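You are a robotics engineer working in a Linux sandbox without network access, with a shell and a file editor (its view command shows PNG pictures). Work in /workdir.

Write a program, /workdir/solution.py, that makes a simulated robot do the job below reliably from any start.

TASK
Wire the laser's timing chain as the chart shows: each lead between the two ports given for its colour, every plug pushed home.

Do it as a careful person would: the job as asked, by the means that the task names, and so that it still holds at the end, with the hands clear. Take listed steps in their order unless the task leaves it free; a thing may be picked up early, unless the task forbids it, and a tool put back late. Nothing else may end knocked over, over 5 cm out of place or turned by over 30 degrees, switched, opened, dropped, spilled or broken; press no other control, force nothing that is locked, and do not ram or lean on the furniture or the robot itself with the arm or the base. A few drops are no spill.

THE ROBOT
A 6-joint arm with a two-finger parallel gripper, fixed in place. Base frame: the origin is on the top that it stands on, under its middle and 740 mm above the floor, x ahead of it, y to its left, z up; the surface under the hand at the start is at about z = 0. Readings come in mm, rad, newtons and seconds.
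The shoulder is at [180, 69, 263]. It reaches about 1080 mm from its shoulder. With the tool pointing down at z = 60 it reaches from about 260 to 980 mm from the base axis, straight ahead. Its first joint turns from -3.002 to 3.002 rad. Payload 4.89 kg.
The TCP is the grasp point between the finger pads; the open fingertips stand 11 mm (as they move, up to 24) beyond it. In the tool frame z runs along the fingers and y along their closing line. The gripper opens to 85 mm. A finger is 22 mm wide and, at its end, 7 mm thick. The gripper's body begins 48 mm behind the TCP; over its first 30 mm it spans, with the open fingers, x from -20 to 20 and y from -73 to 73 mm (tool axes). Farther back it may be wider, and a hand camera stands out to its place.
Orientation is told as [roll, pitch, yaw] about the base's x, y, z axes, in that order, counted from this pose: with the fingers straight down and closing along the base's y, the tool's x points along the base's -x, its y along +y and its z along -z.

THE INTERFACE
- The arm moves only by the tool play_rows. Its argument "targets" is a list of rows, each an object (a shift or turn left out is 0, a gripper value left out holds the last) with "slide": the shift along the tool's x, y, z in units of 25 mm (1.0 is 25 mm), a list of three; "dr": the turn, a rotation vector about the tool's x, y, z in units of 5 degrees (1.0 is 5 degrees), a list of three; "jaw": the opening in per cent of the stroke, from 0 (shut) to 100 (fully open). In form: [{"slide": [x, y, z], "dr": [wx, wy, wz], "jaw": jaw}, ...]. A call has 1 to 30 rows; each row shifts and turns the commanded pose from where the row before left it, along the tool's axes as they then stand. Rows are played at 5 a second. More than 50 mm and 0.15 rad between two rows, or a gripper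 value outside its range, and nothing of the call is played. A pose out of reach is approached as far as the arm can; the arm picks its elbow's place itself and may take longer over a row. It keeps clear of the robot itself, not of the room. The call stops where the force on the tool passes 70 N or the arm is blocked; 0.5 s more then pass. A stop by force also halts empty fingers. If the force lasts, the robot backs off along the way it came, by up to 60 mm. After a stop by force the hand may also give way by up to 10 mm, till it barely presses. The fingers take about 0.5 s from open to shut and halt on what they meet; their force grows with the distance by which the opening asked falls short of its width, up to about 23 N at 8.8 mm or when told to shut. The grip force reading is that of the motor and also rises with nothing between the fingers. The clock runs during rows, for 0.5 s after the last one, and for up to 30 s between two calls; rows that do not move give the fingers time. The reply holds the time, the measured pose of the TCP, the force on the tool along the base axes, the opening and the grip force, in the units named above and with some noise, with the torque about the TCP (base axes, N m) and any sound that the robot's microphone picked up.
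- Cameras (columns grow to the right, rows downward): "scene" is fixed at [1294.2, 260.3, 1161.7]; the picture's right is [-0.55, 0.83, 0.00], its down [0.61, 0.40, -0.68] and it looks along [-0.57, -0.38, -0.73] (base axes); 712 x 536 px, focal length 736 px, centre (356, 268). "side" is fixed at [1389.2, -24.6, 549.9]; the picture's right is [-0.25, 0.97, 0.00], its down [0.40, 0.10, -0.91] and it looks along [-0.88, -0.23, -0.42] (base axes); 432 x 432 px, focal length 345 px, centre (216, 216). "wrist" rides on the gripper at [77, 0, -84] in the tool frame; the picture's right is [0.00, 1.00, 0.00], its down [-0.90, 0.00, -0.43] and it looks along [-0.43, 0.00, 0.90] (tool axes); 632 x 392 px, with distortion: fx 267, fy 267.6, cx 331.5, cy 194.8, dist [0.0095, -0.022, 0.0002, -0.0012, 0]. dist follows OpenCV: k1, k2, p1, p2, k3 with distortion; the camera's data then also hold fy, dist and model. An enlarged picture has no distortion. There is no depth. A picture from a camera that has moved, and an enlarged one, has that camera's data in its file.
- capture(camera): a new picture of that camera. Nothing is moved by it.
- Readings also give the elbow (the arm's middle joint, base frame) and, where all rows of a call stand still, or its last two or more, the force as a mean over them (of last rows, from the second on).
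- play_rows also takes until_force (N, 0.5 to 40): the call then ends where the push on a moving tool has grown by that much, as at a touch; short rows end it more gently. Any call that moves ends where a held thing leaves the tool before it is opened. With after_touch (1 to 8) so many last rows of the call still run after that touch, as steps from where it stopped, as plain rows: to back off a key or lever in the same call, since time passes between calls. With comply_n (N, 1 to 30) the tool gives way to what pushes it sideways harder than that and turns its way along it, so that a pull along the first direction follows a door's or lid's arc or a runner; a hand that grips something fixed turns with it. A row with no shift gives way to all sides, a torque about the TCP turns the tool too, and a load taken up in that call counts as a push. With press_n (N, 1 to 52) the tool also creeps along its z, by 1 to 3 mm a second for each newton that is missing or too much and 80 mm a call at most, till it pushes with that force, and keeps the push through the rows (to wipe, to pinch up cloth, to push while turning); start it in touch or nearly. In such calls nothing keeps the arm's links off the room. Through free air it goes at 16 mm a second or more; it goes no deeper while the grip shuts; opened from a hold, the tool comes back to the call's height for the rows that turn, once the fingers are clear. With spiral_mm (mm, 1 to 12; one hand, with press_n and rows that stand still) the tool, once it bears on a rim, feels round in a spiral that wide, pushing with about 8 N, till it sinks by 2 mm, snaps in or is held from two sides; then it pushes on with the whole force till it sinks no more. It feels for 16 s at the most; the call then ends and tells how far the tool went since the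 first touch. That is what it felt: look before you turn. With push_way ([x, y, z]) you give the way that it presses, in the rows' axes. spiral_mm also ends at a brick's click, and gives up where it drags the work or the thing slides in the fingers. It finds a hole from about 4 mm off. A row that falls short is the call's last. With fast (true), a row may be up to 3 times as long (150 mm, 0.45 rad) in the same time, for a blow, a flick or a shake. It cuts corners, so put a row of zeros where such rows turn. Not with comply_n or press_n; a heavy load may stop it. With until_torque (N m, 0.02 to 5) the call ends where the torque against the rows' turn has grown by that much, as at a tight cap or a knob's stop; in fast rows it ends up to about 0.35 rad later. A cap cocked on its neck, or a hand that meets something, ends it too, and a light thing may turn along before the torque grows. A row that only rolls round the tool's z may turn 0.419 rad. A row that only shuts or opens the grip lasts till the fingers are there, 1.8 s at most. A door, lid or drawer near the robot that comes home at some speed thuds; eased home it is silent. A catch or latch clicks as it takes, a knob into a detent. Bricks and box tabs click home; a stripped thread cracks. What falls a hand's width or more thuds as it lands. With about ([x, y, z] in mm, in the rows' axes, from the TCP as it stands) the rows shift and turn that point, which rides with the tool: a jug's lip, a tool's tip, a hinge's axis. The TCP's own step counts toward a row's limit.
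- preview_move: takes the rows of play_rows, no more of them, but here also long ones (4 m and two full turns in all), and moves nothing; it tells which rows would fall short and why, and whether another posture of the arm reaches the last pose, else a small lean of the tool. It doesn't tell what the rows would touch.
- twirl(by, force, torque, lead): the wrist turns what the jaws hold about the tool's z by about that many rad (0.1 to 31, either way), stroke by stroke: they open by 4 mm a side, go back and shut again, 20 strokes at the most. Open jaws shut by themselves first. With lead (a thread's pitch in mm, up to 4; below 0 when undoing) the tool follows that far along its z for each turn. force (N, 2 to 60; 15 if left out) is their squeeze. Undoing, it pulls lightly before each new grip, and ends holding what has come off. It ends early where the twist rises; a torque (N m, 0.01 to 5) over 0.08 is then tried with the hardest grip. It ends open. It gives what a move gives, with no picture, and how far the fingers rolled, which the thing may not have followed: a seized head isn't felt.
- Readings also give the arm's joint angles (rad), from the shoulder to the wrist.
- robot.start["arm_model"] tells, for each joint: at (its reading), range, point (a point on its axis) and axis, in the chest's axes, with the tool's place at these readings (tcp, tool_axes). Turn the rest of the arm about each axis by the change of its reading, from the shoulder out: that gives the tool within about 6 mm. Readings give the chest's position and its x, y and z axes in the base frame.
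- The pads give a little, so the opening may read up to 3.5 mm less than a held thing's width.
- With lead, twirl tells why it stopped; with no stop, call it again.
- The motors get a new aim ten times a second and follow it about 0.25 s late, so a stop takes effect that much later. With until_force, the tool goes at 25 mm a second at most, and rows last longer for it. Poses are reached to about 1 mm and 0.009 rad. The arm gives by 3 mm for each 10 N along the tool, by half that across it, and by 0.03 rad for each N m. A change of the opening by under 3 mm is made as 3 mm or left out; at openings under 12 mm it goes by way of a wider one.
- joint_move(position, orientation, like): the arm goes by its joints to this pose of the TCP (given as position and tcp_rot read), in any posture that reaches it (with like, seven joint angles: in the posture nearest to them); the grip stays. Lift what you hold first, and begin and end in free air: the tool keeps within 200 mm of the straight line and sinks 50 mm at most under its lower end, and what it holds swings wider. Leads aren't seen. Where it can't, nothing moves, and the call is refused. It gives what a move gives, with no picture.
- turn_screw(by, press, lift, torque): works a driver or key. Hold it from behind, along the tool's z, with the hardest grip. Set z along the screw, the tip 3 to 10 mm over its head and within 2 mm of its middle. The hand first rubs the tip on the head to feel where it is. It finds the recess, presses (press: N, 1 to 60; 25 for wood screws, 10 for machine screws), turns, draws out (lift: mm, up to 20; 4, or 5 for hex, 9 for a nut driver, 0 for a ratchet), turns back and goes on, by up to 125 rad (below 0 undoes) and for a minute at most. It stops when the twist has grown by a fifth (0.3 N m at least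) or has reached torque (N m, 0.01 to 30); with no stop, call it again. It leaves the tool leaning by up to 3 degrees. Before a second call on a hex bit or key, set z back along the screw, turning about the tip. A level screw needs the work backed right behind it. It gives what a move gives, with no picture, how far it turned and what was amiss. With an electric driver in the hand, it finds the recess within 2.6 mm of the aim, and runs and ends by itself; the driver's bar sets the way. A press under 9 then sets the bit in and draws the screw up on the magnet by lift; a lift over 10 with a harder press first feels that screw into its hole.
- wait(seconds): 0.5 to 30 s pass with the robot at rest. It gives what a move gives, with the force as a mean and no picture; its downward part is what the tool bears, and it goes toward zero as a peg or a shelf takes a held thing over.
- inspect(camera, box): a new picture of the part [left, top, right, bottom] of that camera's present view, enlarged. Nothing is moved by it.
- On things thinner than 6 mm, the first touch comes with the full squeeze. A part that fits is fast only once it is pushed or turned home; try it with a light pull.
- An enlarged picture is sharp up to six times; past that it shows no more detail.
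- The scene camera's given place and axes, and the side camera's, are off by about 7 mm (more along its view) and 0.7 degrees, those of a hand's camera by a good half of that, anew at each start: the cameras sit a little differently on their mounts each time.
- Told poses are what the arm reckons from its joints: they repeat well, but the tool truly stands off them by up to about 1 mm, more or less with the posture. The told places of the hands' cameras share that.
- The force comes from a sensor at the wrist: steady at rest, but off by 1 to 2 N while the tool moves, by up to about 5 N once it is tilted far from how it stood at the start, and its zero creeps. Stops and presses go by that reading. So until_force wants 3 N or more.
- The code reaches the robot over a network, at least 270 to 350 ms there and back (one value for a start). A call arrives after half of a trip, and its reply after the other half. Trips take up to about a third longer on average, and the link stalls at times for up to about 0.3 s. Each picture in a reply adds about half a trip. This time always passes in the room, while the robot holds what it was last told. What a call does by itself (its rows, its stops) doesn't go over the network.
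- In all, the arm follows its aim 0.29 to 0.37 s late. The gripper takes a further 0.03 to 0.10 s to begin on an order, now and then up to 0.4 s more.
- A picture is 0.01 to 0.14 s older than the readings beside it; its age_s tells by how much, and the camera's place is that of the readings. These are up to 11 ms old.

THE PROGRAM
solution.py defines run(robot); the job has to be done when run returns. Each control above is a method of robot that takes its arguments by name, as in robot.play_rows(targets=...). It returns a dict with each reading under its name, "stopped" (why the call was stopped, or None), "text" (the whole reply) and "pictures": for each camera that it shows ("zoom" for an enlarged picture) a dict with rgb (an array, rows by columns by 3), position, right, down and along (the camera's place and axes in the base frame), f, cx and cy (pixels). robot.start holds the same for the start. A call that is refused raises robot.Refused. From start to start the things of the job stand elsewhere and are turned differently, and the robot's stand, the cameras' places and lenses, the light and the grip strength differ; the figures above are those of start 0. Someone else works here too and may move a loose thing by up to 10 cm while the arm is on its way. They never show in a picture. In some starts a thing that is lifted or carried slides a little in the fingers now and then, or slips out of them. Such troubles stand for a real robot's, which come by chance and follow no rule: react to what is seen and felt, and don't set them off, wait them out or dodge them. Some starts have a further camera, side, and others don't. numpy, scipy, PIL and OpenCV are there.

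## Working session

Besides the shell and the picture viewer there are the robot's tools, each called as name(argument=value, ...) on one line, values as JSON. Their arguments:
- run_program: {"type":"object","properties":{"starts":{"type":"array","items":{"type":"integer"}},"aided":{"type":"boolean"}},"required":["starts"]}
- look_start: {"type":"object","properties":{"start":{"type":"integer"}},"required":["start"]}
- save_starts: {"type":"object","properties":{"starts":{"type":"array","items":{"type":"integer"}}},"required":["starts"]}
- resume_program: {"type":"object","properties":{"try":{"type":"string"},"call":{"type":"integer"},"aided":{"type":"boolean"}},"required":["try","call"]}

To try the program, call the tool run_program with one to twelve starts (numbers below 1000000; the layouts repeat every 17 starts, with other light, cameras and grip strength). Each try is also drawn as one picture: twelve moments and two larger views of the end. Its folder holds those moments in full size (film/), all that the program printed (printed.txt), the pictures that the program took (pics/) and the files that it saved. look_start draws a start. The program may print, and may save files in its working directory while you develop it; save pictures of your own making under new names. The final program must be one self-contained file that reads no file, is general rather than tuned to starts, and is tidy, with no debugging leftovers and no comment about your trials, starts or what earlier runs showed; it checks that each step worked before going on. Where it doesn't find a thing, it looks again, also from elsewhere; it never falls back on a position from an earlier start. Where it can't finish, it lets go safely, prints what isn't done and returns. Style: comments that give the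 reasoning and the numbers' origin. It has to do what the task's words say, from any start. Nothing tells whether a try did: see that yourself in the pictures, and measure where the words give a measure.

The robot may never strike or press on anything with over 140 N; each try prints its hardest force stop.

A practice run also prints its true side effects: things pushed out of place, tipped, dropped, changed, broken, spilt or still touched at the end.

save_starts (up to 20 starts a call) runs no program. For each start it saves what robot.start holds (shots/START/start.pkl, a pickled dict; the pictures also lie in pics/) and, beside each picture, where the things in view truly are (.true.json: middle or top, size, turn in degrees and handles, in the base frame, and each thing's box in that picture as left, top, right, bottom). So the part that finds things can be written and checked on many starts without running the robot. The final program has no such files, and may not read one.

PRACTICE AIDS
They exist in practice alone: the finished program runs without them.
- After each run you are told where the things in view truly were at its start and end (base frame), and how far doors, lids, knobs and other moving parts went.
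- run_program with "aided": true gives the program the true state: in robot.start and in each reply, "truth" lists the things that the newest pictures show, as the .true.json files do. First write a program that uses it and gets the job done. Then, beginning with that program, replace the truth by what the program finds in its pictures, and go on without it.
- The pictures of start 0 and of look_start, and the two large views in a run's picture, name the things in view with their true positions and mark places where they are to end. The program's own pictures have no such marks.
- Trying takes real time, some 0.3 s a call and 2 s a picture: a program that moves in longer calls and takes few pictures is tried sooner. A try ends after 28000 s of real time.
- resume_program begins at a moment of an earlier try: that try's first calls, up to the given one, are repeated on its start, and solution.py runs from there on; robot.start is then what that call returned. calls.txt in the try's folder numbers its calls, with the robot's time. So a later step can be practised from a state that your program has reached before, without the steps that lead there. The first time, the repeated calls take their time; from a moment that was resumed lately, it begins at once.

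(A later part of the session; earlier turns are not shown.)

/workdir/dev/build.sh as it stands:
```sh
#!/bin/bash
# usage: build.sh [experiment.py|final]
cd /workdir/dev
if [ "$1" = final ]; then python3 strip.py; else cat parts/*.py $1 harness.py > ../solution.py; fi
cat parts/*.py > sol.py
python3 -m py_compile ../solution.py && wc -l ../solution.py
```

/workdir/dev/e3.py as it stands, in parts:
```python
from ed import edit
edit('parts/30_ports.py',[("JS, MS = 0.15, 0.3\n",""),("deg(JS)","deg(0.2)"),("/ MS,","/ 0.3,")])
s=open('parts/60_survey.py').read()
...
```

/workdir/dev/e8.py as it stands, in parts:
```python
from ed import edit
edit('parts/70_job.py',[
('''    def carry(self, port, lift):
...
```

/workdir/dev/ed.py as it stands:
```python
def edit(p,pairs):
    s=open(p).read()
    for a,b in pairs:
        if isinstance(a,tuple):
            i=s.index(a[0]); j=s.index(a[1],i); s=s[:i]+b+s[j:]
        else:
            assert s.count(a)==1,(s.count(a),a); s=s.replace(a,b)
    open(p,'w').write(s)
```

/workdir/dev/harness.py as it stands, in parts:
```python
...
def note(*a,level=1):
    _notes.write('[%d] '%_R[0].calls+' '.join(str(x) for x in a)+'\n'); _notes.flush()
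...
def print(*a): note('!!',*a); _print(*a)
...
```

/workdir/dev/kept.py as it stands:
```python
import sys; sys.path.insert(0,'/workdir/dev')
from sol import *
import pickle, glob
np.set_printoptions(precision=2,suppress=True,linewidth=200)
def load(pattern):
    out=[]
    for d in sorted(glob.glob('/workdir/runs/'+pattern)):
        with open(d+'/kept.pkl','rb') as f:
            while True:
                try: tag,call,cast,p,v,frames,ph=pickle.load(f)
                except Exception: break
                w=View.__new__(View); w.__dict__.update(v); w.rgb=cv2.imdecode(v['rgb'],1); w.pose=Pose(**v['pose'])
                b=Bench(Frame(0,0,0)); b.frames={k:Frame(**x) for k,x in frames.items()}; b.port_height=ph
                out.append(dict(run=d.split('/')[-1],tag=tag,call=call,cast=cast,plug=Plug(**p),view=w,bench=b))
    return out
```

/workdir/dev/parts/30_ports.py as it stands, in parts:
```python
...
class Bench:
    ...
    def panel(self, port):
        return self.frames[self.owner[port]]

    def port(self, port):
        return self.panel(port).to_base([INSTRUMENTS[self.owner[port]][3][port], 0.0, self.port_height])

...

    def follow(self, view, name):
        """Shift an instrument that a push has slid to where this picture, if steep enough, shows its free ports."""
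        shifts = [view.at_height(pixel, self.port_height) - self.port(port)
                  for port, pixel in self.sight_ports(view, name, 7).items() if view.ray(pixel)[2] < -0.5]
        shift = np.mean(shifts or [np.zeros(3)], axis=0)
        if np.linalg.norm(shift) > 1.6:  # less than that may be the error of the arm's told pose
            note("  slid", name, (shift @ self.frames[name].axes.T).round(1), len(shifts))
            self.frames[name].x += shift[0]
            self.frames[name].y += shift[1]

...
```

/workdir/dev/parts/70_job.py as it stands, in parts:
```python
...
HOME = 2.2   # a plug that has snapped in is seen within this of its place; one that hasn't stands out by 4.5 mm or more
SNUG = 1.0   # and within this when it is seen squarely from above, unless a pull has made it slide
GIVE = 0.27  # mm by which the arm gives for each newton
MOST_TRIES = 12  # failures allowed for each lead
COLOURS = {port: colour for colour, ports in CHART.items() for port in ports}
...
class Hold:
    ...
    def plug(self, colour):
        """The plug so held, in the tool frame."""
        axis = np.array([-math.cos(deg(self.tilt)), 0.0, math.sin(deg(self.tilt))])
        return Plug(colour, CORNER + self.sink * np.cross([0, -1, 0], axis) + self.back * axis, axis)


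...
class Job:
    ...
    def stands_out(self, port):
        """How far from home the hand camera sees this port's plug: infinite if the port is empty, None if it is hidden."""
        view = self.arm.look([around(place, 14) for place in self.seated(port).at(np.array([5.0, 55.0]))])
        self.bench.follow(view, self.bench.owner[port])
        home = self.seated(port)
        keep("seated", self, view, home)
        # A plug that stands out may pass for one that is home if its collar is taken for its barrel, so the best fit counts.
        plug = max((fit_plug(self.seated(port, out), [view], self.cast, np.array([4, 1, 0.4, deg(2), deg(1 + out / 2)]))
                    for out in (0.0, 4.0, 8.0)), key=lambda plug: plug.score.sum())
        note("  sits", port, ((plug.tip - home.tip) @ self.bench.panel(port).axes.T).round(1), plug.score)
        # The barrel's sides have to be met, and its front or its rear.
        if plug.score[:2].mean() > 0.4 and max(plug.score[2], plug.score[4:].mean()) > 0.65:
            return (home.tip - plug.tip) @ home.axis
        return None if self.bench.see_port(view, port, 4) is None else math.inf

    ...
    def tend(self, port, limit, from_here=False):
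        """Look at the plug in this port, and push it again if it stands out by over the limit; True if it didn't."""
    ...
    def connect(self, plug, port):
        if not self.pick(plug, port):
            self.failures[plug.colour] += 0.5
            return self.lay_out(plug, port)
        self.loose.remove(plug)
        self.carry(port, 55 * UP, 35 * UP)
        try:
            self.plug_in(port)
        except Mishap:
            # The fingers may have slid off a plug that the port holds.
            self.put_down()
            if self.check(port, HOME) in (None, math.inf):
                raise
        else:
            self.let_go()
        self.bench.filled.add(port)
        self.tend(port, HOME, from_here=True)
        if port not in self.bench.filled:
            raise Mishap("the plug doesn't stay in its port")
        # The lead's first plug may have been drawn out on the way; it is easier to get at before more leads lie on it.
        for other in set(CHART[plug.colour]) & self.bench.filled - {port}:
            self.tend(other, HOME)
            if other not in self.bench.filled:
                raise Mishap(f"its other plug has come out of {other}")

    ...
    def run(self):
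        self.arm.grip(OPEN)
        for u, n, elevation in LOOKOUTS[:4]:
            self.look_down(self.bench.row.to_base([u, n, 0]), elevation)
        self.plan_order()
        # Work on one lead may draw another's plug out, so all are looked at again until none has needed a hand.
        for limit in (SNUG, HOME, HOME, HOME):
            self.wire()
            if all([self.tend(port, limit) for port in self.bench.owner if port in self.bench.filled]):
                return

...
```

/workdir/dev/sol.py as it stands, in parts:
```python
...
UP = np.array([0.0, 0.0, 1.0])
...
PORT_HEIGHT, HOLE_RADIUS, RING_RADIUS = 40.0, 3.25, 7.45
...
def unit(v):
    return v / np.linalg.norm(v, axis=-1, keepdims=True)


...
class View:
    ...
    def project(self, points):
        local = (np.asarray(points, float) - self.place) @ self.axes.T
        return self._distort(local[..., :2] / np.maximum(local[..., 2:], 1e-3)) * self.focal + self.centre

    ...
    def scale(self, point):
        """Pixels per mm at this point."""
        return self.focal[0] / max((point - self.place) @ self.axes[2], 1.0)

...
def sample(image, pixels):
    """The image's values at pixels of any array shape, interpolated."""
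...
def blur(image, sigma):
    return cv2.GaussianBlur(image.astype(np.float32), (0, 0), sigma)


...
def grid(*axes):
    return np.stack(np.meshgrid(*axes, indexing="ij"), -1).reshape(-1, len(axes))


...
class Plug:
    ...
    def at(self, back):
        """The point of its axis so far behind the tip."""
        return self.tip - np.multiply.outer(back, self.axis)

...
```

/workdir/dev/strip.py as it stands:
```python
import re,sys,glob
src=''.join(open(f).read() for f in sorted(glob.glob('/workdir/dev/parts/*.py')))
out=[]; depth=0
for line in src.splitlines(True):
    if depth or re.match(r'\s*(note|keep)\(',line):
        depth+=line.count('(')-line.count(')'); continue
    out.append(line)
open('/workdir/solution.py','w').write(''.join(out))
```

```bash
cd /workdir/dev; cat > t66.py <<'EOF'
import pickle,numpy as np
np.set_printoptions(precision=2,suppress=True,linewidth=200)
R=[r for r in pickle.load(open('t65.pkl','rb')) if r['ok']]
for r in R: r['new']=r['border'][1]-r['ring'][1]; r['el']=np.degrees(np.arcsin(-r['ray'][2])); r['az']=np.degrees(np.arctan2(r['ray'][0],-r['ray'][1]))
print(len(R)); print('sc pct',np.percentile([r['sc'] for r in R],[0,1,2,5,10,25,50,90]))
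def stat(name,S):
    if not S: return
    for key in ('old','new'):
        v=np.array([r[key] for r in S]); print(f'{name:14s}',key,len(S),np.percentile(v,[0,1,5,25,50,75,95,99,100]))
G=[r for r in R if r['sc']>0.5]
stat('all',R); stat('good',G)
stat('far',[r for r in G if r['dist']>185]); stat('near',[r for r in G if r['dist']<=185])
stat('oblique',[r for r in G if abs(r['az'])>20])
for p in ('LAMP','B','GATE','CH 1','TRIG'): stat(p,[r for r in G if r['port']==p])
for r in R:
    if abs(r['new'])>0.8 or r['sc']<0.5 or r['old']>1.5: print(r['run'],r['call'],r['port'],'true',None if r['true'] is None else round(r['true'],1),'old %.1f new %.1f sc %.2f'%(r['old'],r['new'],r['sc']),r['ring'][:2],'el %.0f az %.0f d %.0f'%(r['el'],r['az'],r['dist']))
EOF
python3 t66.py | head -110
```

```text
1587
sc pct [0.04 0.5  0.58 0.77 0.84 0.92 0.97 0.99]
all            old 1587 [-3.8  -3.28 -1.61 -0.65 -0.38 -0.1   0.48  1.56  7.59]
all            new 1587 [-4.16 -1.47 -0.97 -0.47 -0.23 -0.01  0.35  1.66  6.79]
good           old 1571 [-3.8  -3.28 -1.57 -0.65 -0.38 -0.1   0.48  1.44  7.59]
good           new 1571 [-2.25 -1.36 -0.94 -0.46 -0.23 -0.01  0.35  1.35  6.79]
far            old 1562 [-3.8  -3.29 -1.54 -0.65 -0.38 -0.1   0.48  1.46  7.59]
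far            new 1562 [-2.06 -1.31 -0.93 -0.46 -0.23 -0.01  0.35  1.35  6.79]
near           old 9 [-3.28 -3.13 -2.55 -1.31 -1.11 -0.25  0.1   0.17  0.19]
near           new 9 [-2.25 -2.18 -1.91 -1.22 -0.86 -0.44 -0.21 -0.2  -0.2 ]
oblique        old 112 [-3.77 -3.7  -3.37 -2.68 -0.87  0.08  1.29  1.75  2.43]
oblique        new 112 [-2.25 -2.05 -1.75 -0.72 -0.38 -0.2   0.84  2.29  2.7 ]
LAMP           old 110 [-1.48 -1.45 -0.96 -0.6  -0.37 -0.16  0.27  0.43  0.69]
LAMP           new 110 [-1.66 -1.39 -1.14 -0.93 -0.69 -0.58 -0.35 -0.03  0.01]
B              old 134 [-0.96 -0.87 -0.74 -0.46 -0.25 -0.01  0.47  0.73  0.99]
B              new 134 [-0.97 -0.79 -0.69 -0.35 -0.07  0.1   0.44  0.93  1.1 ]
GATE           old 110 [-2.04 -1.9  -1.42 -0.94 -0.65 -0.25  0.53  0.85  1.07]
GATE           new 110 [-1.09 -1.04 -0.54 -0.39 -0.28 -0.1   0.26  0.96  1.02]
CH 1           old 136 [-3.8  -3.75 -3.4  -1.4  -0.5  -0.13  0.36  0.78  1.31]
CH 1           new 136 [-1.35 -1.2  -0.87 -0.41 -0.26 -0.13  0.18  0.55  0.84]
TRIG           old 91 [-2.42 -2.36 -2.1  -0.81 -0.36 -0.07  0.88  1.57  1.58]
TRIG           new 91 [-2.25 -2.08 -1.8  -0.36 -0.11  0.03  0.63  1.31  1.4 ]
036_start361 73 Q-SWITCH true -2.3 old -0.7 new -1.5 sc 0.96 [0.05 0.3 ] el 43 az 1 d 199
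036_start361 187 LAMP true -2.2 old -0.1 new -1.1 sc 0.97 [-0.05  0.3 ] el 42 az 1 d 198
036_start361 360 TRIG true None old -0.1 new -2.0 sc 0.58 [-0.45  0.9 ] el 28 az -29 d 196
036_start361 454 MONITOR true -1.8 old -0.6 new -0.9 sc 0.95 [ 0.  -0.4] el 42 az -5 d 199
036_start361 489 Q-SWITCH true -2.3 old -0.9 new -0.9 sc 0.95 [ 0.15 -0.35] el 57 az 1 d 213
036_start39 65 MONITOR true -1.0 old -2.4 new -1.0 sc 0.99 [-0.4 -2. ] el 43 az 0 d 196
036_start39 162 Q-SWITCH true -0.6 old -0.0 new -0.9 sc 0.98 [-0.05  0.35] el 42 az 0 d 196
036_start39 354 C true -0.3 old 0.5 new 0.8 sc 0.96 [-0.35 -0.4 ] el 42 az 0 d 196
036_start39 444 LAMP true -0.4 old -0.5 new -1.1 sc 0.98 [-0.15  0.2 ] el 42 az 0 d 196
036_start39 474 A true -0.2 old 0.1 new 0.8 sc 0.96 [-0.1  -1.25] el 42 az 14 d 196
036_start53 157 TRIG true None old -0.6 new 0.3 sc 0.32 [ 0.8 -0.2] el 41 az -21 d 204
036_start53 222 LAMP true -1.1 old -0.7 new -1.1 sc 0.98 [-0.1 -0.1] el 43 az -1 d 195
036_start55 179 LAMP true 0.3 old -0.4 new -1.1 sc 0.99 [-0.35  0.2 ] el 42 az 1 d 187
036_start55 626 TRIG true None old -0.8 new 4.4 sc 0.04 [ 1.4 -3.9] el 28 az -30 d 187
036_start55 755 CH 2 true -0.9 old -1.1 new -0.9 sc 0.90 [ 0.95 -0.3 ] el 32 az -25 d 182
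036_start58 97 Q-SWITCH true -0.8 old -1.1 new -1.1 sc 0.99 [-0.1 -0.3] el 43 az -0 d 192
036_start58 543 D true None old 0.4 new 0.9 sc 0.98 [ 0.1  -0.55] el 58 az -1 d 206
036_start70 155 TRIG true None old -0.5 new 0.7 sc 0.43 [ 0.75 -0.75] el 41 az -21 d 202
036_start87 91 Q-SWITCH true 0.6 old -0.2 new -0.9 sc 0.99 [-0.45  0.25] el 44 az 1 d 204
036_start87 138 TRIG true None old -0.9 new -0.5 sc 0.38 [ 0.3 -0.3] el 42 az -21 d 212
036_start87 209 MONITOR true -0.0 old -1.8 new -0.8 sc 0.98 [-0.45 -1.15] el 52 az 1 d 204
036_start87 299 LAMP true 0.8 old -0.2 new -1.0 sc 0.99 [0.1  0.15] el 43 az 1 d 205
036_start87 431 GATE true 0.1 old -1.6 new -0.9 sc 0.99 [-0.45 -0.8 ] el 43 az 1 d 205
036_start89 70 Q-SWITCH true 0.2 old -0.3 new -1.1 sc 0.99 [0.  0.1] el 43 az 0 d 201
036_start89 865 TRIG true None old -0.5 new -1.4 sc 0.82 [1.55 1.4 ] el 25 az -30 d 192
036_start90 152 Q-SWITCH true -0.7 old -0.7 new -0.9 sc 0.99 [-0.15 -0.3 ] el 44 az 1 d 193
036_start92 98 Q-SWITCH true -1.1 old -0.6 new -1.2 sc 0.98 [-0.05  0.25] el 44 az 1 d 196
036_start92 155 LAMP true -1.1 old -0.0 new -1.0 sc 0.98 [-0.1   0.45] el 44 az 1 d 197
036_start92 486 Q-SWITCH true -1.1 old -0.4 new -0.9 sc 0.98 [0.   0.15] el 58 az 1 d 209
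038_start2010 71 Q-SWITCH true -0.2 old -0.8 new -1.3 sc 0.98 [-0.05 -0.1 ] el 42 az -0 d 203
038_start2010 287 LAMP true 0.7 old -0.2 new -0.8 sc 0.98 [-0.25 -0.25] el 42 az 1 d 202
038_start2010 368 TRIG true None old -0.5 new -1.8 sc 0.60 [2.5 2.2] el 24 az -29 d 197
038_start2010 437 CH 2 true -0.7 old 0.1 new -0.8 sc 0.90 [1.35 0.35] el 30 az -25 d 198
038_start2013 98 Q-SWITCH true -0.9 old -0.2 new -0.9 sc 0.99 [-0.15 -0.05] el 43 az 0 d 186
038_start2013 157 LAMP true -0.8 old -0.5 new -0.9 sc 0.98 [ 0.   -0.15] el 43 az 0 d 186
038_start2013 413 CH 2 true -4.0 old -3.3 new -1.0 sc 0.96 [ 2.05 -2.35] el 36 az -23 d 182
038_start3013 73 Q-SWITCH true -1.1 old -0.1 new -1.1 sc 0.95 [-0.15  0.35] el 42 az -1 d 200
038_start3013 572 CH 1 true -1.0 old -1.6 new -1.4 sc 0.97 [ 0.9  -0.05] el 39 az -20 d 196
038_start3013 582 C true 1.1 old 1.9 new 2.2 sc 0.95 [ 0.05 -0.25] el 56 az -2 d 215
038_start3013 584 C true 1.1 old 1.8 new 2.3 sc 0.93 [-0.1  -0.55] el 50 az -31 d 215
038_start3013 610 CH 1 true -1.0 old -1.3 new -1.2 sc 0.90 [ 0.  -0.2] el 37 az -32 d 218
038_start3013 618 Q-SWITCH true -1.1 old -0.7 new -0.8 sc 0.93 [ 0.  -0.1] el 57 az -1 d 215
038_start3013 636 CH 1 true -1.0 old -1.3 new -1.2 sc 0.89 [-0.15 -0.35] el 37 az -32 d 218
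038_start3016 96 Q-SWITCH true 0.9 old -0.7 new -1.1 sc 0.98 [-0.2 -0.1] el 44 az -0 d 199
038_start3016 154 LAMP true 1.0 old -0.6 new -1.0 sc 0.97 [-0.3 -0.1] el 43 az -0 d 199
038_start3016 449 CH 2 true -1.3 old -1.7 new -0.9 sc 0.93 [ 1.35 -1.35] el 28 az -23 d 192
038_start3016 561 CH 1 true -1.3 old -3.1 new -0.9 sc 0.98 [ 1.05 -1.95] el 41 az -14 d 200
038_start3016 571 CH 1 true -1.3 old -2.2 new -0.1 sc 0.37 [ 1.85 -2.15] el 33 az -80 d 235
038_start3016 599 CH 1 true -1.3 old -2.3 new -0.1 sc 0.34 [ 1.7 -2.3] el 33 az -80 d 235
038_start3030 72 Q-SWITCH true -1.0 old -1.2 new -1.2 sc 0.98 [-0.3 -0.5] el 44 az -0 d 183
038_start3030 168 LAMP true -0.8 old -1.5 new -1.4 sc 0.98 [ 0.1 -0.2] el 44 az 0 d 183
038_start3030 265 GATE true -0.2 old -1.6 new -1.1 sc 0.98 [-0.2 -0.5] el 45 az -0 d 191
038_start3030 410 TRIG true None old -1.3 new -2.2 sc 0.58 [2.05 1.75] el 26 az -33 d 177
038_start3030 559 LAMP true -0.8 old -1.3 new -0.9 sc 0.97 [ 0.   -0.45] el 58 az -0 d 198
038_start3033 94 Q-SWITCH true -0.2 old -0.4 new -0.9 sc 0.98 [-0.15 -0.05] el 43 az 2 d 189
038_start3033 153 LAMP true -0.3 old -0.7 new -0.9 sc 0.98 [ 0.   -0.25] el 44 az 2 d 188
038_start3033 384 CH 2 true -2.6 old -2.4 new -1.0 sc 0.97 [ 2.4 -1.2] el 37 az -23 d 185
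039_start3009 95 Q-SWITCH true 0.1 old 0.0 new -1.0 sc 0.97 [-0.15  0.35] el 43 az -1 d 201
039_start3009 169 MONITOR true 0.2 old 0.0 new -0.8 sc 0.98 [0.15 0.2 ] el 43 az -0 d 199
039_start3009 376 LAMP true -0.2 old -1.5 new -1.7 sc 0.96 [-0.3  0.2] el 41 az -0 d 203
039_start3009 520 LAMP true -0.2 old -1.4 new -0.9 sc 0.95 [ 0.05 -0.45] el 57 az 0 d 213
039_start3011 96 Q-SWITCH true -0.1 old -0.1 new -1.0 sc 0.98 [0.  0.1] el 41 az 1 d 193
039_start3011 212 TRIG true None old 2.1 new 3.3 sc 0.43 [0.5 0. ] el 40 az -19 d 203
039_start3011 378 A true -0.1 old -1.3 new -0.9 sc 0.99 [ 0.1 -0.2] el 37 az 2 d 189
039_start3011 411 LAMP true 0.1 old 0.3 new -1.1 sc 0.98 [0.15 0.6 ] el 40 az 1 d 191
039_start3011 629 CH 2 true 4.7 old 7.6 new 6.8 sc 0.87 [0.55 0.1 ] el 45 az -14 d 207
039_start3011 632 CH 2 true 4.7 old 6.6 new 6.5 sc 0.98 [ 0.3 -0.5] el 57 az 2 d 237
039_start3011 657 CH 2 true 4.7 old 6.7 new 6.6 sc 0.98 [ 0.25 -0.3 ] el 57 az 1 d 236
039_start3013 73 Q-SWITCH true -1.1 old 0.3 new -0.9 sc 0.96 [-0.2  0.4] el 42 az -1 d 202
039_start3013 323 D true None old 1.6 new 1.7 sc 0.94 [ 0.2 -0.1] el 56 az -1 d 215
039_start3013 605 CH 1 true -1.1 old -0.9 new -1.1 sc 0.96 [ 0.6  -0.25] el 37 az -19 d 199
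039_start3013 620 D true None old 1.3 new 1.7 sc 0.95 [ 0.05 -0.55] el 56 az -1 d 215
039_start3013 622 D true None old 1.6 new 2.0 sc 0.93 [-0.3  -0.55] el 50 az -32 d 214
039_start3013 650 CH 1 true -1.1 old -0.8 new -0.8 sc 0.89 [ 0.05 -0.25] el 37 az -32 d 218
039_start3013 676 CH 1 true -1.1 old -0.9 new -0.9 sc 0.89 [ 0.25 -0.3 ] el 37 az -33 d 217
039_start3016 100 Q-SWITCH true 0.9 old -1.1 new -1.4 sc 0.98 [-0.1 -0.1] el 44 az -0 d 199
039_start3016 375 LAMP true 1.1 old -0.4 new -1.1 sc 0.97 [-0.2  0.3] el 47 az -0 d 199
039_start3047 71 Q-SWITCH true -1.0 old -0.7 new -1.3 sc 0.97 [-0.1   0.35] el 44 az 1 d 203
039_start3047 130 Q-SWITCH true -0.3 old -0.4 new -0.8 sc 0.97 [-0.15  0.25] el 58 az 1 d 215
039_start3047 247 LAMP true -0.3 old -0.7 new -1.2 sc 0.97 [-0.05  0.25] el 43 az 1 d 203
039_start3047 434 TRIG true None old -1.2 new -2.7 sc 0.45 [0.95 1.3 ] el 26 az -33 d 197
039_start3050 297 LAMP true -0.0 old 0.4 new -0.9 sc 0.98 [-0.15  0.65] el 42 az 0 d 200
039_start3050 489 CH 2 true -0.8 old 0.5 new -4.2 sc 0.37 [-2.1  4.3] el 36 az -24 d 206
039_start3050 523 MONITOR true -0.5 old -1.3 new -1.3 sc 0.98 [-0.25 -0.1 ] el 40 az -0 d 194
040_start3010 401 C true 0.4 old 0.6 new 0.9 sc 0.98 [ 0.15 -0.45] el 39 az 1 d 197
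040_start3011 97 Q-SWITCH true -0.1 old 0.2 new -0.9 sc 0.98 [-0.1   0.55] el 42 az 1 d 194
040_start3011 176 TRIG true None old -0.6 new -0.4 sc 0.44 [0.9  0.25] el 41 az -19 d 203
040_start3011 442 CH 2 true -0.4 old 0.1 new -0.8 sc 0.69 [0.55 0.7 ] el 33 az -27 d 193
```

```bash
cd /workdir/dev; cat > t67.py <<'EOF'
import pickle,numpy as np,sys
np.set_printoptions(precision=2,suppress=True,linewidth=200)
R=[r for r in pickle.load(open('t65.pkl','rb')) if r['ok']]
own={'LAMP':'laser','Q-SWITCH':'laser','GATE':'gate','MONITOR':'gate','CH 1':'scope','CH 2':'scope','TRIG':'scope'}
for r in R:
    r['new']=r['border'][1]-r['ring'][1]; r['mix']=r['old']-r['ring'][1]; r['el']=np.degrees(np.arcsin(-r['ray'][2])); r['az']=np.degrees(np.arctan2(r['ray'][0],-r['ray'][1])); r['own']=own.get(r['port'],'delay')
S=[r for r in R if r['el']>48 and r['sc']>0.6]
print(len(S), len([r for r in R if r['el']>48]))
for o in ('laser','delay','gate','scope'):
    for key in ('old','new','mix'):
        v=np.array([r[key] for r in S if r['own']==o]); print(o,key,len(v),np.percentile(v,[0,1,5,25,50,75,95,98]))
for r in S:
    if r['new']>0.5 or r['mix']>0.5: print(r['run'],r['call'],r['port'],'true',None if r['true'] is None else round(r['true'],1),'old %.1f new %.1f mix %.1f sc %.2f'%(r['old'],r['new'],r['mix'],r['sc']),'el %.0f az %.0f'%(r['el'],r['az']))
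EOF
python3 t67.py
```

```text
973 977
laser old 128 [-1.38 -1.35 -1.18 -0.75 -0.53 -0.39 -0.11 -0.05]
laser new 128 [-0.91 -0.9  -0.85 -0.75 -0.64 -0.54 -0.27 -0.08]
laser mix 128 [-0.91 -0.82 -0.63 -0.51 -0.41 -0.28  0.09  0.38]
delay old 521 [-1.1  -0.97 -0.76 -0.51 -0.33 -0.13  0.33  1.08]
delay new 521 [-0.67 -0.49 -0.37 -0.19 -0.03  0.12  0.49  1.43]
delay mix 521 [-0.63 -0.51 -0.32 -0.15 -0.05  0.09  0.54  1.47]
gate old 127 [-2.32 -2.   -1.42 -0.96 -0.7  -0.45  0.24  0.49]
gate new 127 [-0.83 -0.66 -0.59 -0.41 -0.31 -0.22  0.15  0.23]
gate mix 127 [-0.61 -0.57 -0.42 -0.3  -0.17  0.02  0.32  0.54]
scope old 197 [-3.77 -3.71 -3.34 -1.85 -0.47 -0.13  0.25  1.05]
scope new 197 [-0.6  -0.58 -0.49 -0.32 -0.19 -0.05  0.29  0.85]
scope mix 197 [-0.72 -0.59 -0.5  -0.31 -0.19  0.    0.35  0.78]
036_start361 495 C true -1.2 old 0.7 new 0.5 mix 0.6 sc 0.63 el 57 az 1
036_start39 480 A true -0.2 old 0.1 new 0.7 mix 0.7 sc 0.90 el 57 az -0
036_start39 484 C true -0.3 old -0.1 new 0.5 mix 0.5 sc 0.86 el 57 az 0
036_start53 460 E true -0.5 old 0.4 new 0.3 mix 0.6 sc 0.96 el 58 az -1
036_start55 859 Q-SWITCH true 0.1 old -0.1 new 0.1 mix 0.5 sc 0.99 el 56 az 2
036_start55 867 D true None old 0.4 new 0.5 mix 0.5 sc 0.92 el 57 az 1
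036_start58 543 D true None old 0.4 new 0.9 mix 0.9 sc 0.98 el 58 az -1
036_start89 898 E true 0.5 old 0.7 new 0.5 mix 0.8 sc 0.99 el 48 az 1
038_start3013 582 C true 1.1 old 1.9 new 2.2 mix 2.1 sc 0.95 el 56 az -2
038_start3013 584 C true 1.1 old 1.8 new 2.3 mix 2.3 sc 0.93 el 50 az -31
038_start3013 602 E true -0.2 old 0.3 new 0.4 mix 0.5 sc 0.89 el 56 az -2
038_start3013 628 E true -0.2 old 0.4 new 0.4 mix 0.5 sc 0.90 el 56 az -2
039_start3011 632 CH 2 true 4.7 old 6.6 new 6.5 mix 7.1 sc 0.98 el 57 az 2
039_start3011 657 CH 2 true 4.7 old 6.7 new 6.6 mix 7.0 sc 0.98 el 57 az 1
039_start3013 323 D true None old 1.6 new 1.7 mix 1.7 sc 0.94 el 56 az -1
039_start3013 620 D true None old 1.3 new 1.7 mix 1.9 sc 0.95 el 56 az -1
039_start3013 622 D true None old 1.6 new 2.0 mix 2.2 sc 0.93 el 50 az -32
039_start3013 647 MONITOR true -0.6 old 0.5 new 0.1 mix 0.6 sc 0.96 el 50 az -32
040_start3010 436 C true 0.4 old 0.3 new 0.6 mix 0.6 sc 0.95 el 58 az 1
040_start3010 446 C true 0.4 old 0.2 new 0.6 mix 0.5 sc 0.95 el 58 az 1
040_start3011 554 E true 0.5 old 1.6 new 1.6 mix 2.0 sc 0.99 el 56 az 2
040_start3011 556 E true 0.5 old 1.7 new 1.8 mix 2.1 sc 0.94 el 50 az -28
040_start3011 596 E true -0.5 old 0.1 new 0.5 mix 0.9 sc 0.99 el 56 az 1
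040_start3014 253 D true None old 2.0 new 2.4 mix 2.2 sc 0.99 el 57 az -0
040_start3014 495 D true None old 2.2 new 2.6 mix 2.6 sc 0.99 el 58 az -1
040_start3014 497 D true None old 2.4 new 2.7 mix 2.6 sc 0.98 el 52 az -30
040_start3021 455 B true 1.4 old 0.5 new 0.6 mix 0.7 sc 0.96 el 57 az 1
040_start3022 511 CH 2 true 0.3 old -0.2 new 0.3 mix 0.7 sc 0.96 el 58 az -0
040_start3028 66 B true -1.0 old 0.7 new 0.8 mix 1.0 sc 0.98 el 49 az -1
040_start3028 101 B true -1.0 old 0.1 new 0.5 mix 0.5 sc 0.94 el 57 az -1
045_start4026 480 A true 0.6 old 0.3 new 0.4 mix 0.6 sc 0.95 el 58 az -3
045_start4053 206 D true None old 5.4 new 5.7 mix 5.7 sc 0.99 el 58 az 0
045_start4053 270 TRIG true None old 1.0 new 0.8 mix 0.8 sc 0.73 el 65 az 1
045_start4053 272 D true None old 0.4 new 1.0 mix 1.1 sc 0.97 el 58 az 0
045_start4053 500 CH 1 true -0.2 old 0.1 new 0.5 mix 0.5 sc 0.98 el 57 az 0
045_start4053 512 D true None old -0.0 new 0.7 mix 0.7 sc 0.97 el 58 az -0
045_start4053 520 CH 1 true -0.2 old 0.2 new 0.6 mix 0.7 sc 0.98 el 58 az 1
045_start4135 501 B true 1.4 old 0.5 new 1.1 mix 0.9 sc 0.95 el 56 az 2
045_start4135 521 TRIG true None old 1.6 new 1.3 mix 1.1 sc 0.87 el 49 az -18
045_start4135 534 B true 1.4 old 0.4 new 1.0 mix 0.8 sc 0.95 el 57 az 2
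045_start4135 554 TRIG true None old 1.6 new 1.4 mix 1.1 sc 0.88 el 49 az -18
045_start4152 545 GATE true 1.3 old 1.1 new 1.0 mix 1.1 sc 0.99 el 56 az 1
045_start4152 547 GATE true 1.3 old 0.5 new 1.0 mix 1.0 sc 0.99 el 50 az -29
```

```bash
cd /workdir/dev; python3 - <<'EOF'
from ed import edit
edit('parts/30_ports.py',[
('''    def follow(self, view, name):
''','''    def ring_out(self, view, port):
        """How far out from its surveyed place a steep picture shows the ring round a plug; 0 if that isn't clear."""
        place, axes = self.port(port), self.panel(port).axes
        light = np.log(blur(view.rgb.mean(2), max(0.6, 0.12 * view.scale(place))) + 10)
        angles = np.radians(np.linspace(-10, 190, 41))  # the plug hides the rest
        spokes = np.outer(np.cos(angles), axes[0]) + np.outer(np.sin(angles), UP)
        shifts = grid(np.arange(-4, 4, 0.1), np.arange(-5, 2, 0.1), [0])  # pushes slide an instrument back, not forward
        inner, outer = (sample(light, view.project((place + shifts @ axes)[:, None] + spokes * (RING_RADIUS + across)))
                        for across in (-0.35, 0.35))
        score = np.tanh((inner - outer) / 0.2).mean(1)
        return shifts[score.argmax(), 1] if score.max() > 0.7 and unit(view.place - place)[2] > 0.7 else 0.0

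    def follow(self, view, name):
''')])
edit('parts/70_job.py',[
('''SNUG = 1.0   # and within this when it is seen squarely from above, unless a pull has made it slide
''','''SNUG = 0.7   # and within this when it is measured against its port's ring, unless a pull has made it slide
'''),
('''            return (home.tip - plug.tip) @ home.axis
''','''            # The port's ring shares the picture's errors, and goes along when its instrument slides.
            note("  out", port, round((home.tip - plug.tip) @ home.axis - self.bench.ring_out(view, port), 1))
            return (home.tip - plug.tip) @ home.axis - self.bench.ring_out(view, port)
'''),
('''            self.tend(other, HOME)
''','''            self.tend(other, SNUG)
'''),
('''        for limit in (SNUG, HOME, HOME, HOME):
''','''        for limit in (SNUG, 2 * SNUG, HOME, HOME):
'''),
])
EOF
./build.sh empty.py; cat > t68.py <<'EOF'
from kept import *
import time
for run in ('045_start4135','045_start4152','040_start3014','039_start3011','038_start3016'):
    o=[]
    for k in [k for k in load(run) if k['tag']=='seated'][-14:]:
        home=k['plug']; b=k['bench']; port=min(COLOURS,key=lambda p:math.dist(b.port(p),home.at(9.)))
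        t=time.process_time(); r=b.ring_out(k['view'],port); t=time.process_time()-t
        o.append(f'{port}:{r:.1f}')
    print(run,' '.join(o),'%.2fs'%t)
EOF
python3 t68.py; cat exp_draw.py
```

```text
2040 ../solution.py
045_start4135 TRIG:0.0 TRIG:0.0 LAMP:-0.5 Q-SWITCH:-0.1 A:-0.5 B:-0.5 C:-0.5 D:-0.3 E:-0.5 GATE:-0.4 MONITOR:0.0 CH 1:0.0 CH 2:-0.2 TRIG:0.5 0.04s
045_start4152 MONITOR:0.0 LAMP:-0.2 Q-SWITCH:0.1 A:-0.4 B:-0.3 C:-0.1 D:-0.4 E:-0.2 GATE:-0.1 GATE:-0.5 MONITOR:0.0 CH 1:0.0 CH 2:0.2 TRIG:0.3 0.04s
040_start3014 CH 2:0.1 TRIG:0.3 LAMP:-0.2 Q-SWITCH:-0.3 A:-0.3 B:-0.3 C:-0.1 D:-0.3 E:-0.2 GATE:-0.2 MONITOR:-0.6 CH 1:0.3 CH 2:0.1 TRIG:0.2 0.04s
039_start3011 CH 2:-0.5 E:-0.6 LAMP:-0.1 Q-SWITCH:-0.1 A:-0.2 B:-0.6 C:-0.4 D:-0.4 E:-0.4 GATE:-0.8 MONITOR:-0.9 CH 1:-0.4 CH 2:-0.3 TRIG:-0.4 0.04s
038_start3016 A:-0.1 B:-0.1 C:-0.3 D:-0.1 E:0.2 GATE:-0.1 MONITOR:-0.3 CH 1:-2.4 CH 1:-2.2 CH 1:0.0 CH 1:-2.5 CH 1:0.0 CH 2:-1.7 TRIG:0.0 0.04s

_connect = Job.connect
_drawn = set()
def _connect2(self, plug, port):
    _connect(self, plug, port)
    if plug.colour in ("blue", "red") and plug.colour not in _drawn and len(set(CHART[plug.colour]) & self.bench.filled) == 1:
        _drawn.add(plug.colour)
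        print("FORCED draw_out", port)
        self.draw_out(port)
        note("  drawn", port in self.bench.filled, self.bench.row.to_local(self.arm.now.place).round())
Job.connect = _connect2
```

```bash
cd /workdir/dev; ls; cat build.sh; wc -l parts/*; ls ../runs | tail -15
```

```text
base.py
body.py
body2.py
body3.py
body4.py
bodyx.npy
build.sh
cam.py
closeups.py
downs.py
e1.py
e2.py
e3.py
e4.py
e5.py
e6.py
e7.py
e8.py
ed.py
empty.py
exp_close.py
exp_draw.py
exp_l7.py
exp_l7b.py
exp_l7c.py
exp_lift.py
exp_one.py
exp_s2.py
exp_scan.py
exp_survey.py
exp_tol.py
exp_tol2.py
exp_touch.py
fp.py
harness.py
info.py
kept.py
logs.py
m1.png
m2.png
m3.png
montage.py
n.sh
old
parts
pic.py
prev.pkl
prevdata.py
replay.py
ringfit.py
scan7.py
show.py
sol.py
state016.pkl
strip.py
t1.py
t10.py
t11.py
t12.py
t13.py
t14.py
t15.py
t16.py
t17.py
t18.pkl
t18.py
t19.py
t2.py
t20.py
t21.py
t22.py
t23.py
t24.py
t25.py
t26.py
t27.py
t28.py
t29.py
t3.py
t30.py
t31.pkl
t31.py
t32.py
t33.py
t34.py
t35.pkl
t35.py
t36.py
t37.py
t38.py
t39.py
t4.py
t40.py
t41.py
t42.py
t43.py
t44.py
t45.py
t46.py
t47.py
t48.py
t49.py
t5.py
t50.py
t51.py
t52.py
t53.pkl
t53.py
t54.py
t6.py
t60.py
t61.py
t62.py
t63.py
t64.py
t65.pkl
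t65.py
t66.py
t67.py
t68.py
t7.py
t8.py
t9.py
#!/bin/bash
# usage: build.sh [experiment.py|final]
cd /workdir/dev
if [ "$1" = final ]; then python3 strip.py; else cat parts/*.py $1 harness.py > ../solution.py; fi
cat parts/*.py > sol.py
python3 -m py_compile ../solution.py && wc -l ../solution.py
   107 parts/10_head.py
    76 parts/20_view.py
   233 parts/30_ports.py
   386 parts/40_arm.py
   301 parts/50_plugs.py
    91 parts/60_survey.py
   804 parts/70_job.py
  1998 total
045_start4118
045_start4135
045_start4152
046_start5010
046_start5011
046_start5012
046_start5013
046_start5014
046_start5015
046_start5016
046_start5017
046_start5018
046_start5019
046_start5020
046_start5021
```

```bash
cd /workdir/dev; cat parts/10_head.py parts/20*.py
```

```text
"""Wire the laser's timing chain.

Lengths are in mm, angles in rad and forces in N, in the robot's base frame unless said otherwise.
"""
import itertools
import math
from dataclasses import dataclass, replace
from functools import cache, cached_property

import cv2
import numpy as np
from scipy.optimize import least_squares
from scipy.spatial.transform import Rotation

deg = math.radians
UP = np.array([0.0, 0.0, 1.0])

# The chart: each lead's colour and its two ports.
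CHART = {
    "red": ("A", "LAMP"),
    "yellow": ("B", "Q-SWITCH"),
    "green": ("C", "GATE"),
    "blue": ("D", "TRIG"),
    "white": ("E", "CH 2"),
    "orange": ("MONITOR", "CH 1"),
}

# The instruments, measured on rectified pictures of their panels. In an instrument's own frame u runs along
# the panel (to the left as one faces it) from its middle, n out of the panel, and z up from the bench.
# name: (middle in the row's frame, width, height, ports' u, knobs' u and z)
INSTRUMENTS = {
    "laser driver": (250.0, 210.0, 128.0, {"LAMP": 30.0, "Q-SWITCH": -30.0}, [(-75.0, 100.0)]),
    "delay generator": (0.0, 250.0, 104.0, {"A": 90.0, "B": 45.0, "C": 0.0, "D": -45.0, "E": -90.0}, [(-100.0, 83.0)]),
    "gate unit": (-205.0, 130.0, 104.0, {"GATE": 30.0, "MONITOR": -30.0}, []),
    "oscilloscope": (-395.0, 220.0, 144.0, {"CH 1": 60.0, "CH 2": 5.0, "TRIG": -50.0},
                     [(u, z) for u in (-55.0, -83.0) for z in (87.0, 113.0)]),
}
INSTRUMENT_DEPTH = 200.0
KNOB_RADIUS, KNOB_LENGTH = 7.0, 10.0
PORT_HEIGHT, HOLE_RADIUS, RING_RADIUS = 40.0, 3.25, 7.45

# A plug, measured on enlarged pictures, from its tip backward: pin, metal collar, coloured barrel, boot.
PIN_END, COLLAR_END, BARREL_END, BOOT_END = 9.0, 17.0, 41.0, 52.0
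PIN_RADIUS, PLUG_RADIUS, BOOT_RADII, CABLE_RADIUS = 2.5, 6.5, (4.4, 3.2), 2.0

STROKE = 85.0
FINGER_END = 24.0  # the nearly shut fingertips stand this far beyond the TCP
FINGER_HALF_WIDTH, FINGER_THICKNESS = 11.0, 6.5
OPEN = 19.0  # the opening for taking a plug: 3 mm of play a side, and little room needed beside it


def unit(v):
    return v / np.linalg.norm(v, axis=-1, keepdims=True)


def level(heading):
    """The level direction with this heading."""
    return np.array([math.cos(heading), math.sin(heading), 0.0])


def wrap(angle):
    return (angle + math.pi) % math.tau - math.pi


def dot(a, b):
    return np.einsum("...i,...i", a, b)


def from_box(points, middle, half):
    """Each point's distance from a box (below 0 inside)."""
    x, y, z = np.moveaxis(np.abs(points - middle) - half, -1, 0)
    deepest = np.maximum(np.maximum(x, y), z)
    return np.where(deepest < 0, deepest, np.sqrt(np.maximum(x, 0) ** 2 + np.maximum(y, 0) ** 2 + np.maximum(z, 0) ** 2))


def from_line(points, start, end):
    """Each point's distance from the line between two points."""
    points, line = points - start, np.subtract(end, start)
    return np.linalg.norm(points - np.clip(dot(points, line) / dot(line, line), 0, 1)[..., None] * line, axis=-1)


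@dataclass
class Frame:
    """A place and turn on the bench, with local coordinates (u, n, z)."""
    x: float
    y: float
    turn: float

    @property
    def axes(self):
        return np.array([level(self.turn), level(self.turn + math.pi / 2), UP])

    def to_base(self, local):
        return np.asarray(local, float) @ self.axes + [self.x, self.y, 0.0]

    def to_local(self, points):
        return (np.asarray(points, float) - [self.x, self.y, 0.0]) @ self.axes.T

    def shifted(self, u):
        return Frame(*self.to_base([u, 0.0, 0.0])[:2], self.turn)

    @property
    def inward(self):
        """The heading that points into a panel of this frame."""
        return self.turn - math.pi / 2


# ----------------------------------------------------------------------------------------------- pictures

class View:
    """A picture with its camera. `error` corrects the told camera: a turn and a shift in its own axes."""

    def __init__(self, picture, error=np.zeros(6)):
        self.rgb = picture["rgb"]
        left, _, right = np.linalg.svd([picture["right"], picture["down"], picture["along"]])
        self.told_axes, self.told_place = left @ right, np.array(picture["position"], float)
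        self.focal = np.array([picture["f"], picture.get("fy", picture["f"])], float)
        self.centre = np.array([picture["cx"], picture["cy"]], float)
        self.dist = picture.get("dist")
        self.correct(error)

    def correct(self, error):
        self.axes = Rotation.from_rotvec(error[:3]).as_matrix() @ self.told_axes
        self.place = self.told_place + error[3:] @ self.told_axes

    def _distort(self, xy):
        if self.dist is None:
            return xy
        k1, k2, p1, p2, k3 = self.dist
        x, y = xy[..., 0], xy[..., 1]
        r2 = np.minimum(x * x + y * y, 2.6)  # the polynomial folds back beyond the picture's corners
        gain = 1 + r2 * (k1 + r2 * (k2 + r2 * k3))
        return np.stack([x * gain + 2 * p1 * x * y + p2 * (r2 + 2 * x * x),
                         y * gain + p1 * (r2 + 2 * y * y) + 2 * p2 * x * y], -1)

    def project(self, points):
        local = (np.asarray(points, float) - self.place) @ self.axes.T
        return self._distort(local[..., :2] / np.maximum(local[..., 2:], 1e-3)) * self.focal + self.centre

    def ray(self, pixels):
        xy = seen = (np.asarray(pixels, float) - self.centre) / self.focal
        for _ in range(0 if self.dist is None else 20):
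            xy = xy + seen - self._distort(xy)
        return unit(np.concatenate([xy, np.ones_like(xy[..., :1])], -1) @ self.axes)

    def at_height(self, pixels, z):
        """Where the rays through these pixels meet the level z."""
        ray = self.ray(pixels)
        return self.place + ray * (z - self.place[2]) / ray[..., 2:]

    def scale(self, point):
        """Pixels per mm at this point."""
        return self.focal[0] / max((point - self.place) @ self.axes[2], 1.0)

    def shows(self, pixels, margin=0):
        height, width = self.rgb.shape[:2]
        return ((pixels >= margin) & (pixels <= np.array([width, height]) - 1 - margin)).all(-1)


def sample(image, pixels):
    """The image's values at pixels of any array shape, interpolated."""
    flat = np.clip(pixels, -10, 5000).astype(np.float32).reshape(-1, 2)
    count = len(flat)
    flat = np.resize(flat, (-(-count // 1024), 1024, 2))  # remap takes maps of limited side length only
    values = cv2.remap(image, flat, None, cv2.INTER_LINEAR, borderMode=cv2.BORDER_REPLICATE)
    return values.reshape(-1, *image.shape[2:])[:count].reshape(pixels.shape[:-1] + image.shape[2:])


def blur(image, sigma):
    return cv2.GaussianBlur(image.astype(np.float32), (0, 0), sigma)


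def peaks(score, least, radius):
    """(row, column) of the local maxima of at least that score, the best first."""
    top = cv2.dilate(score, np.ones((2 * radius + 1,) * 2, np.uint8))
    found = np.argwhere((score >= top) & (score >= least))
    return found[np.argsort(-score[tuple(found.T)])]


def grid(*axes):
    return np.stack(np.meshgrid(*axes, indexing="ij"), -1).reshape(-1, len(axes))
```

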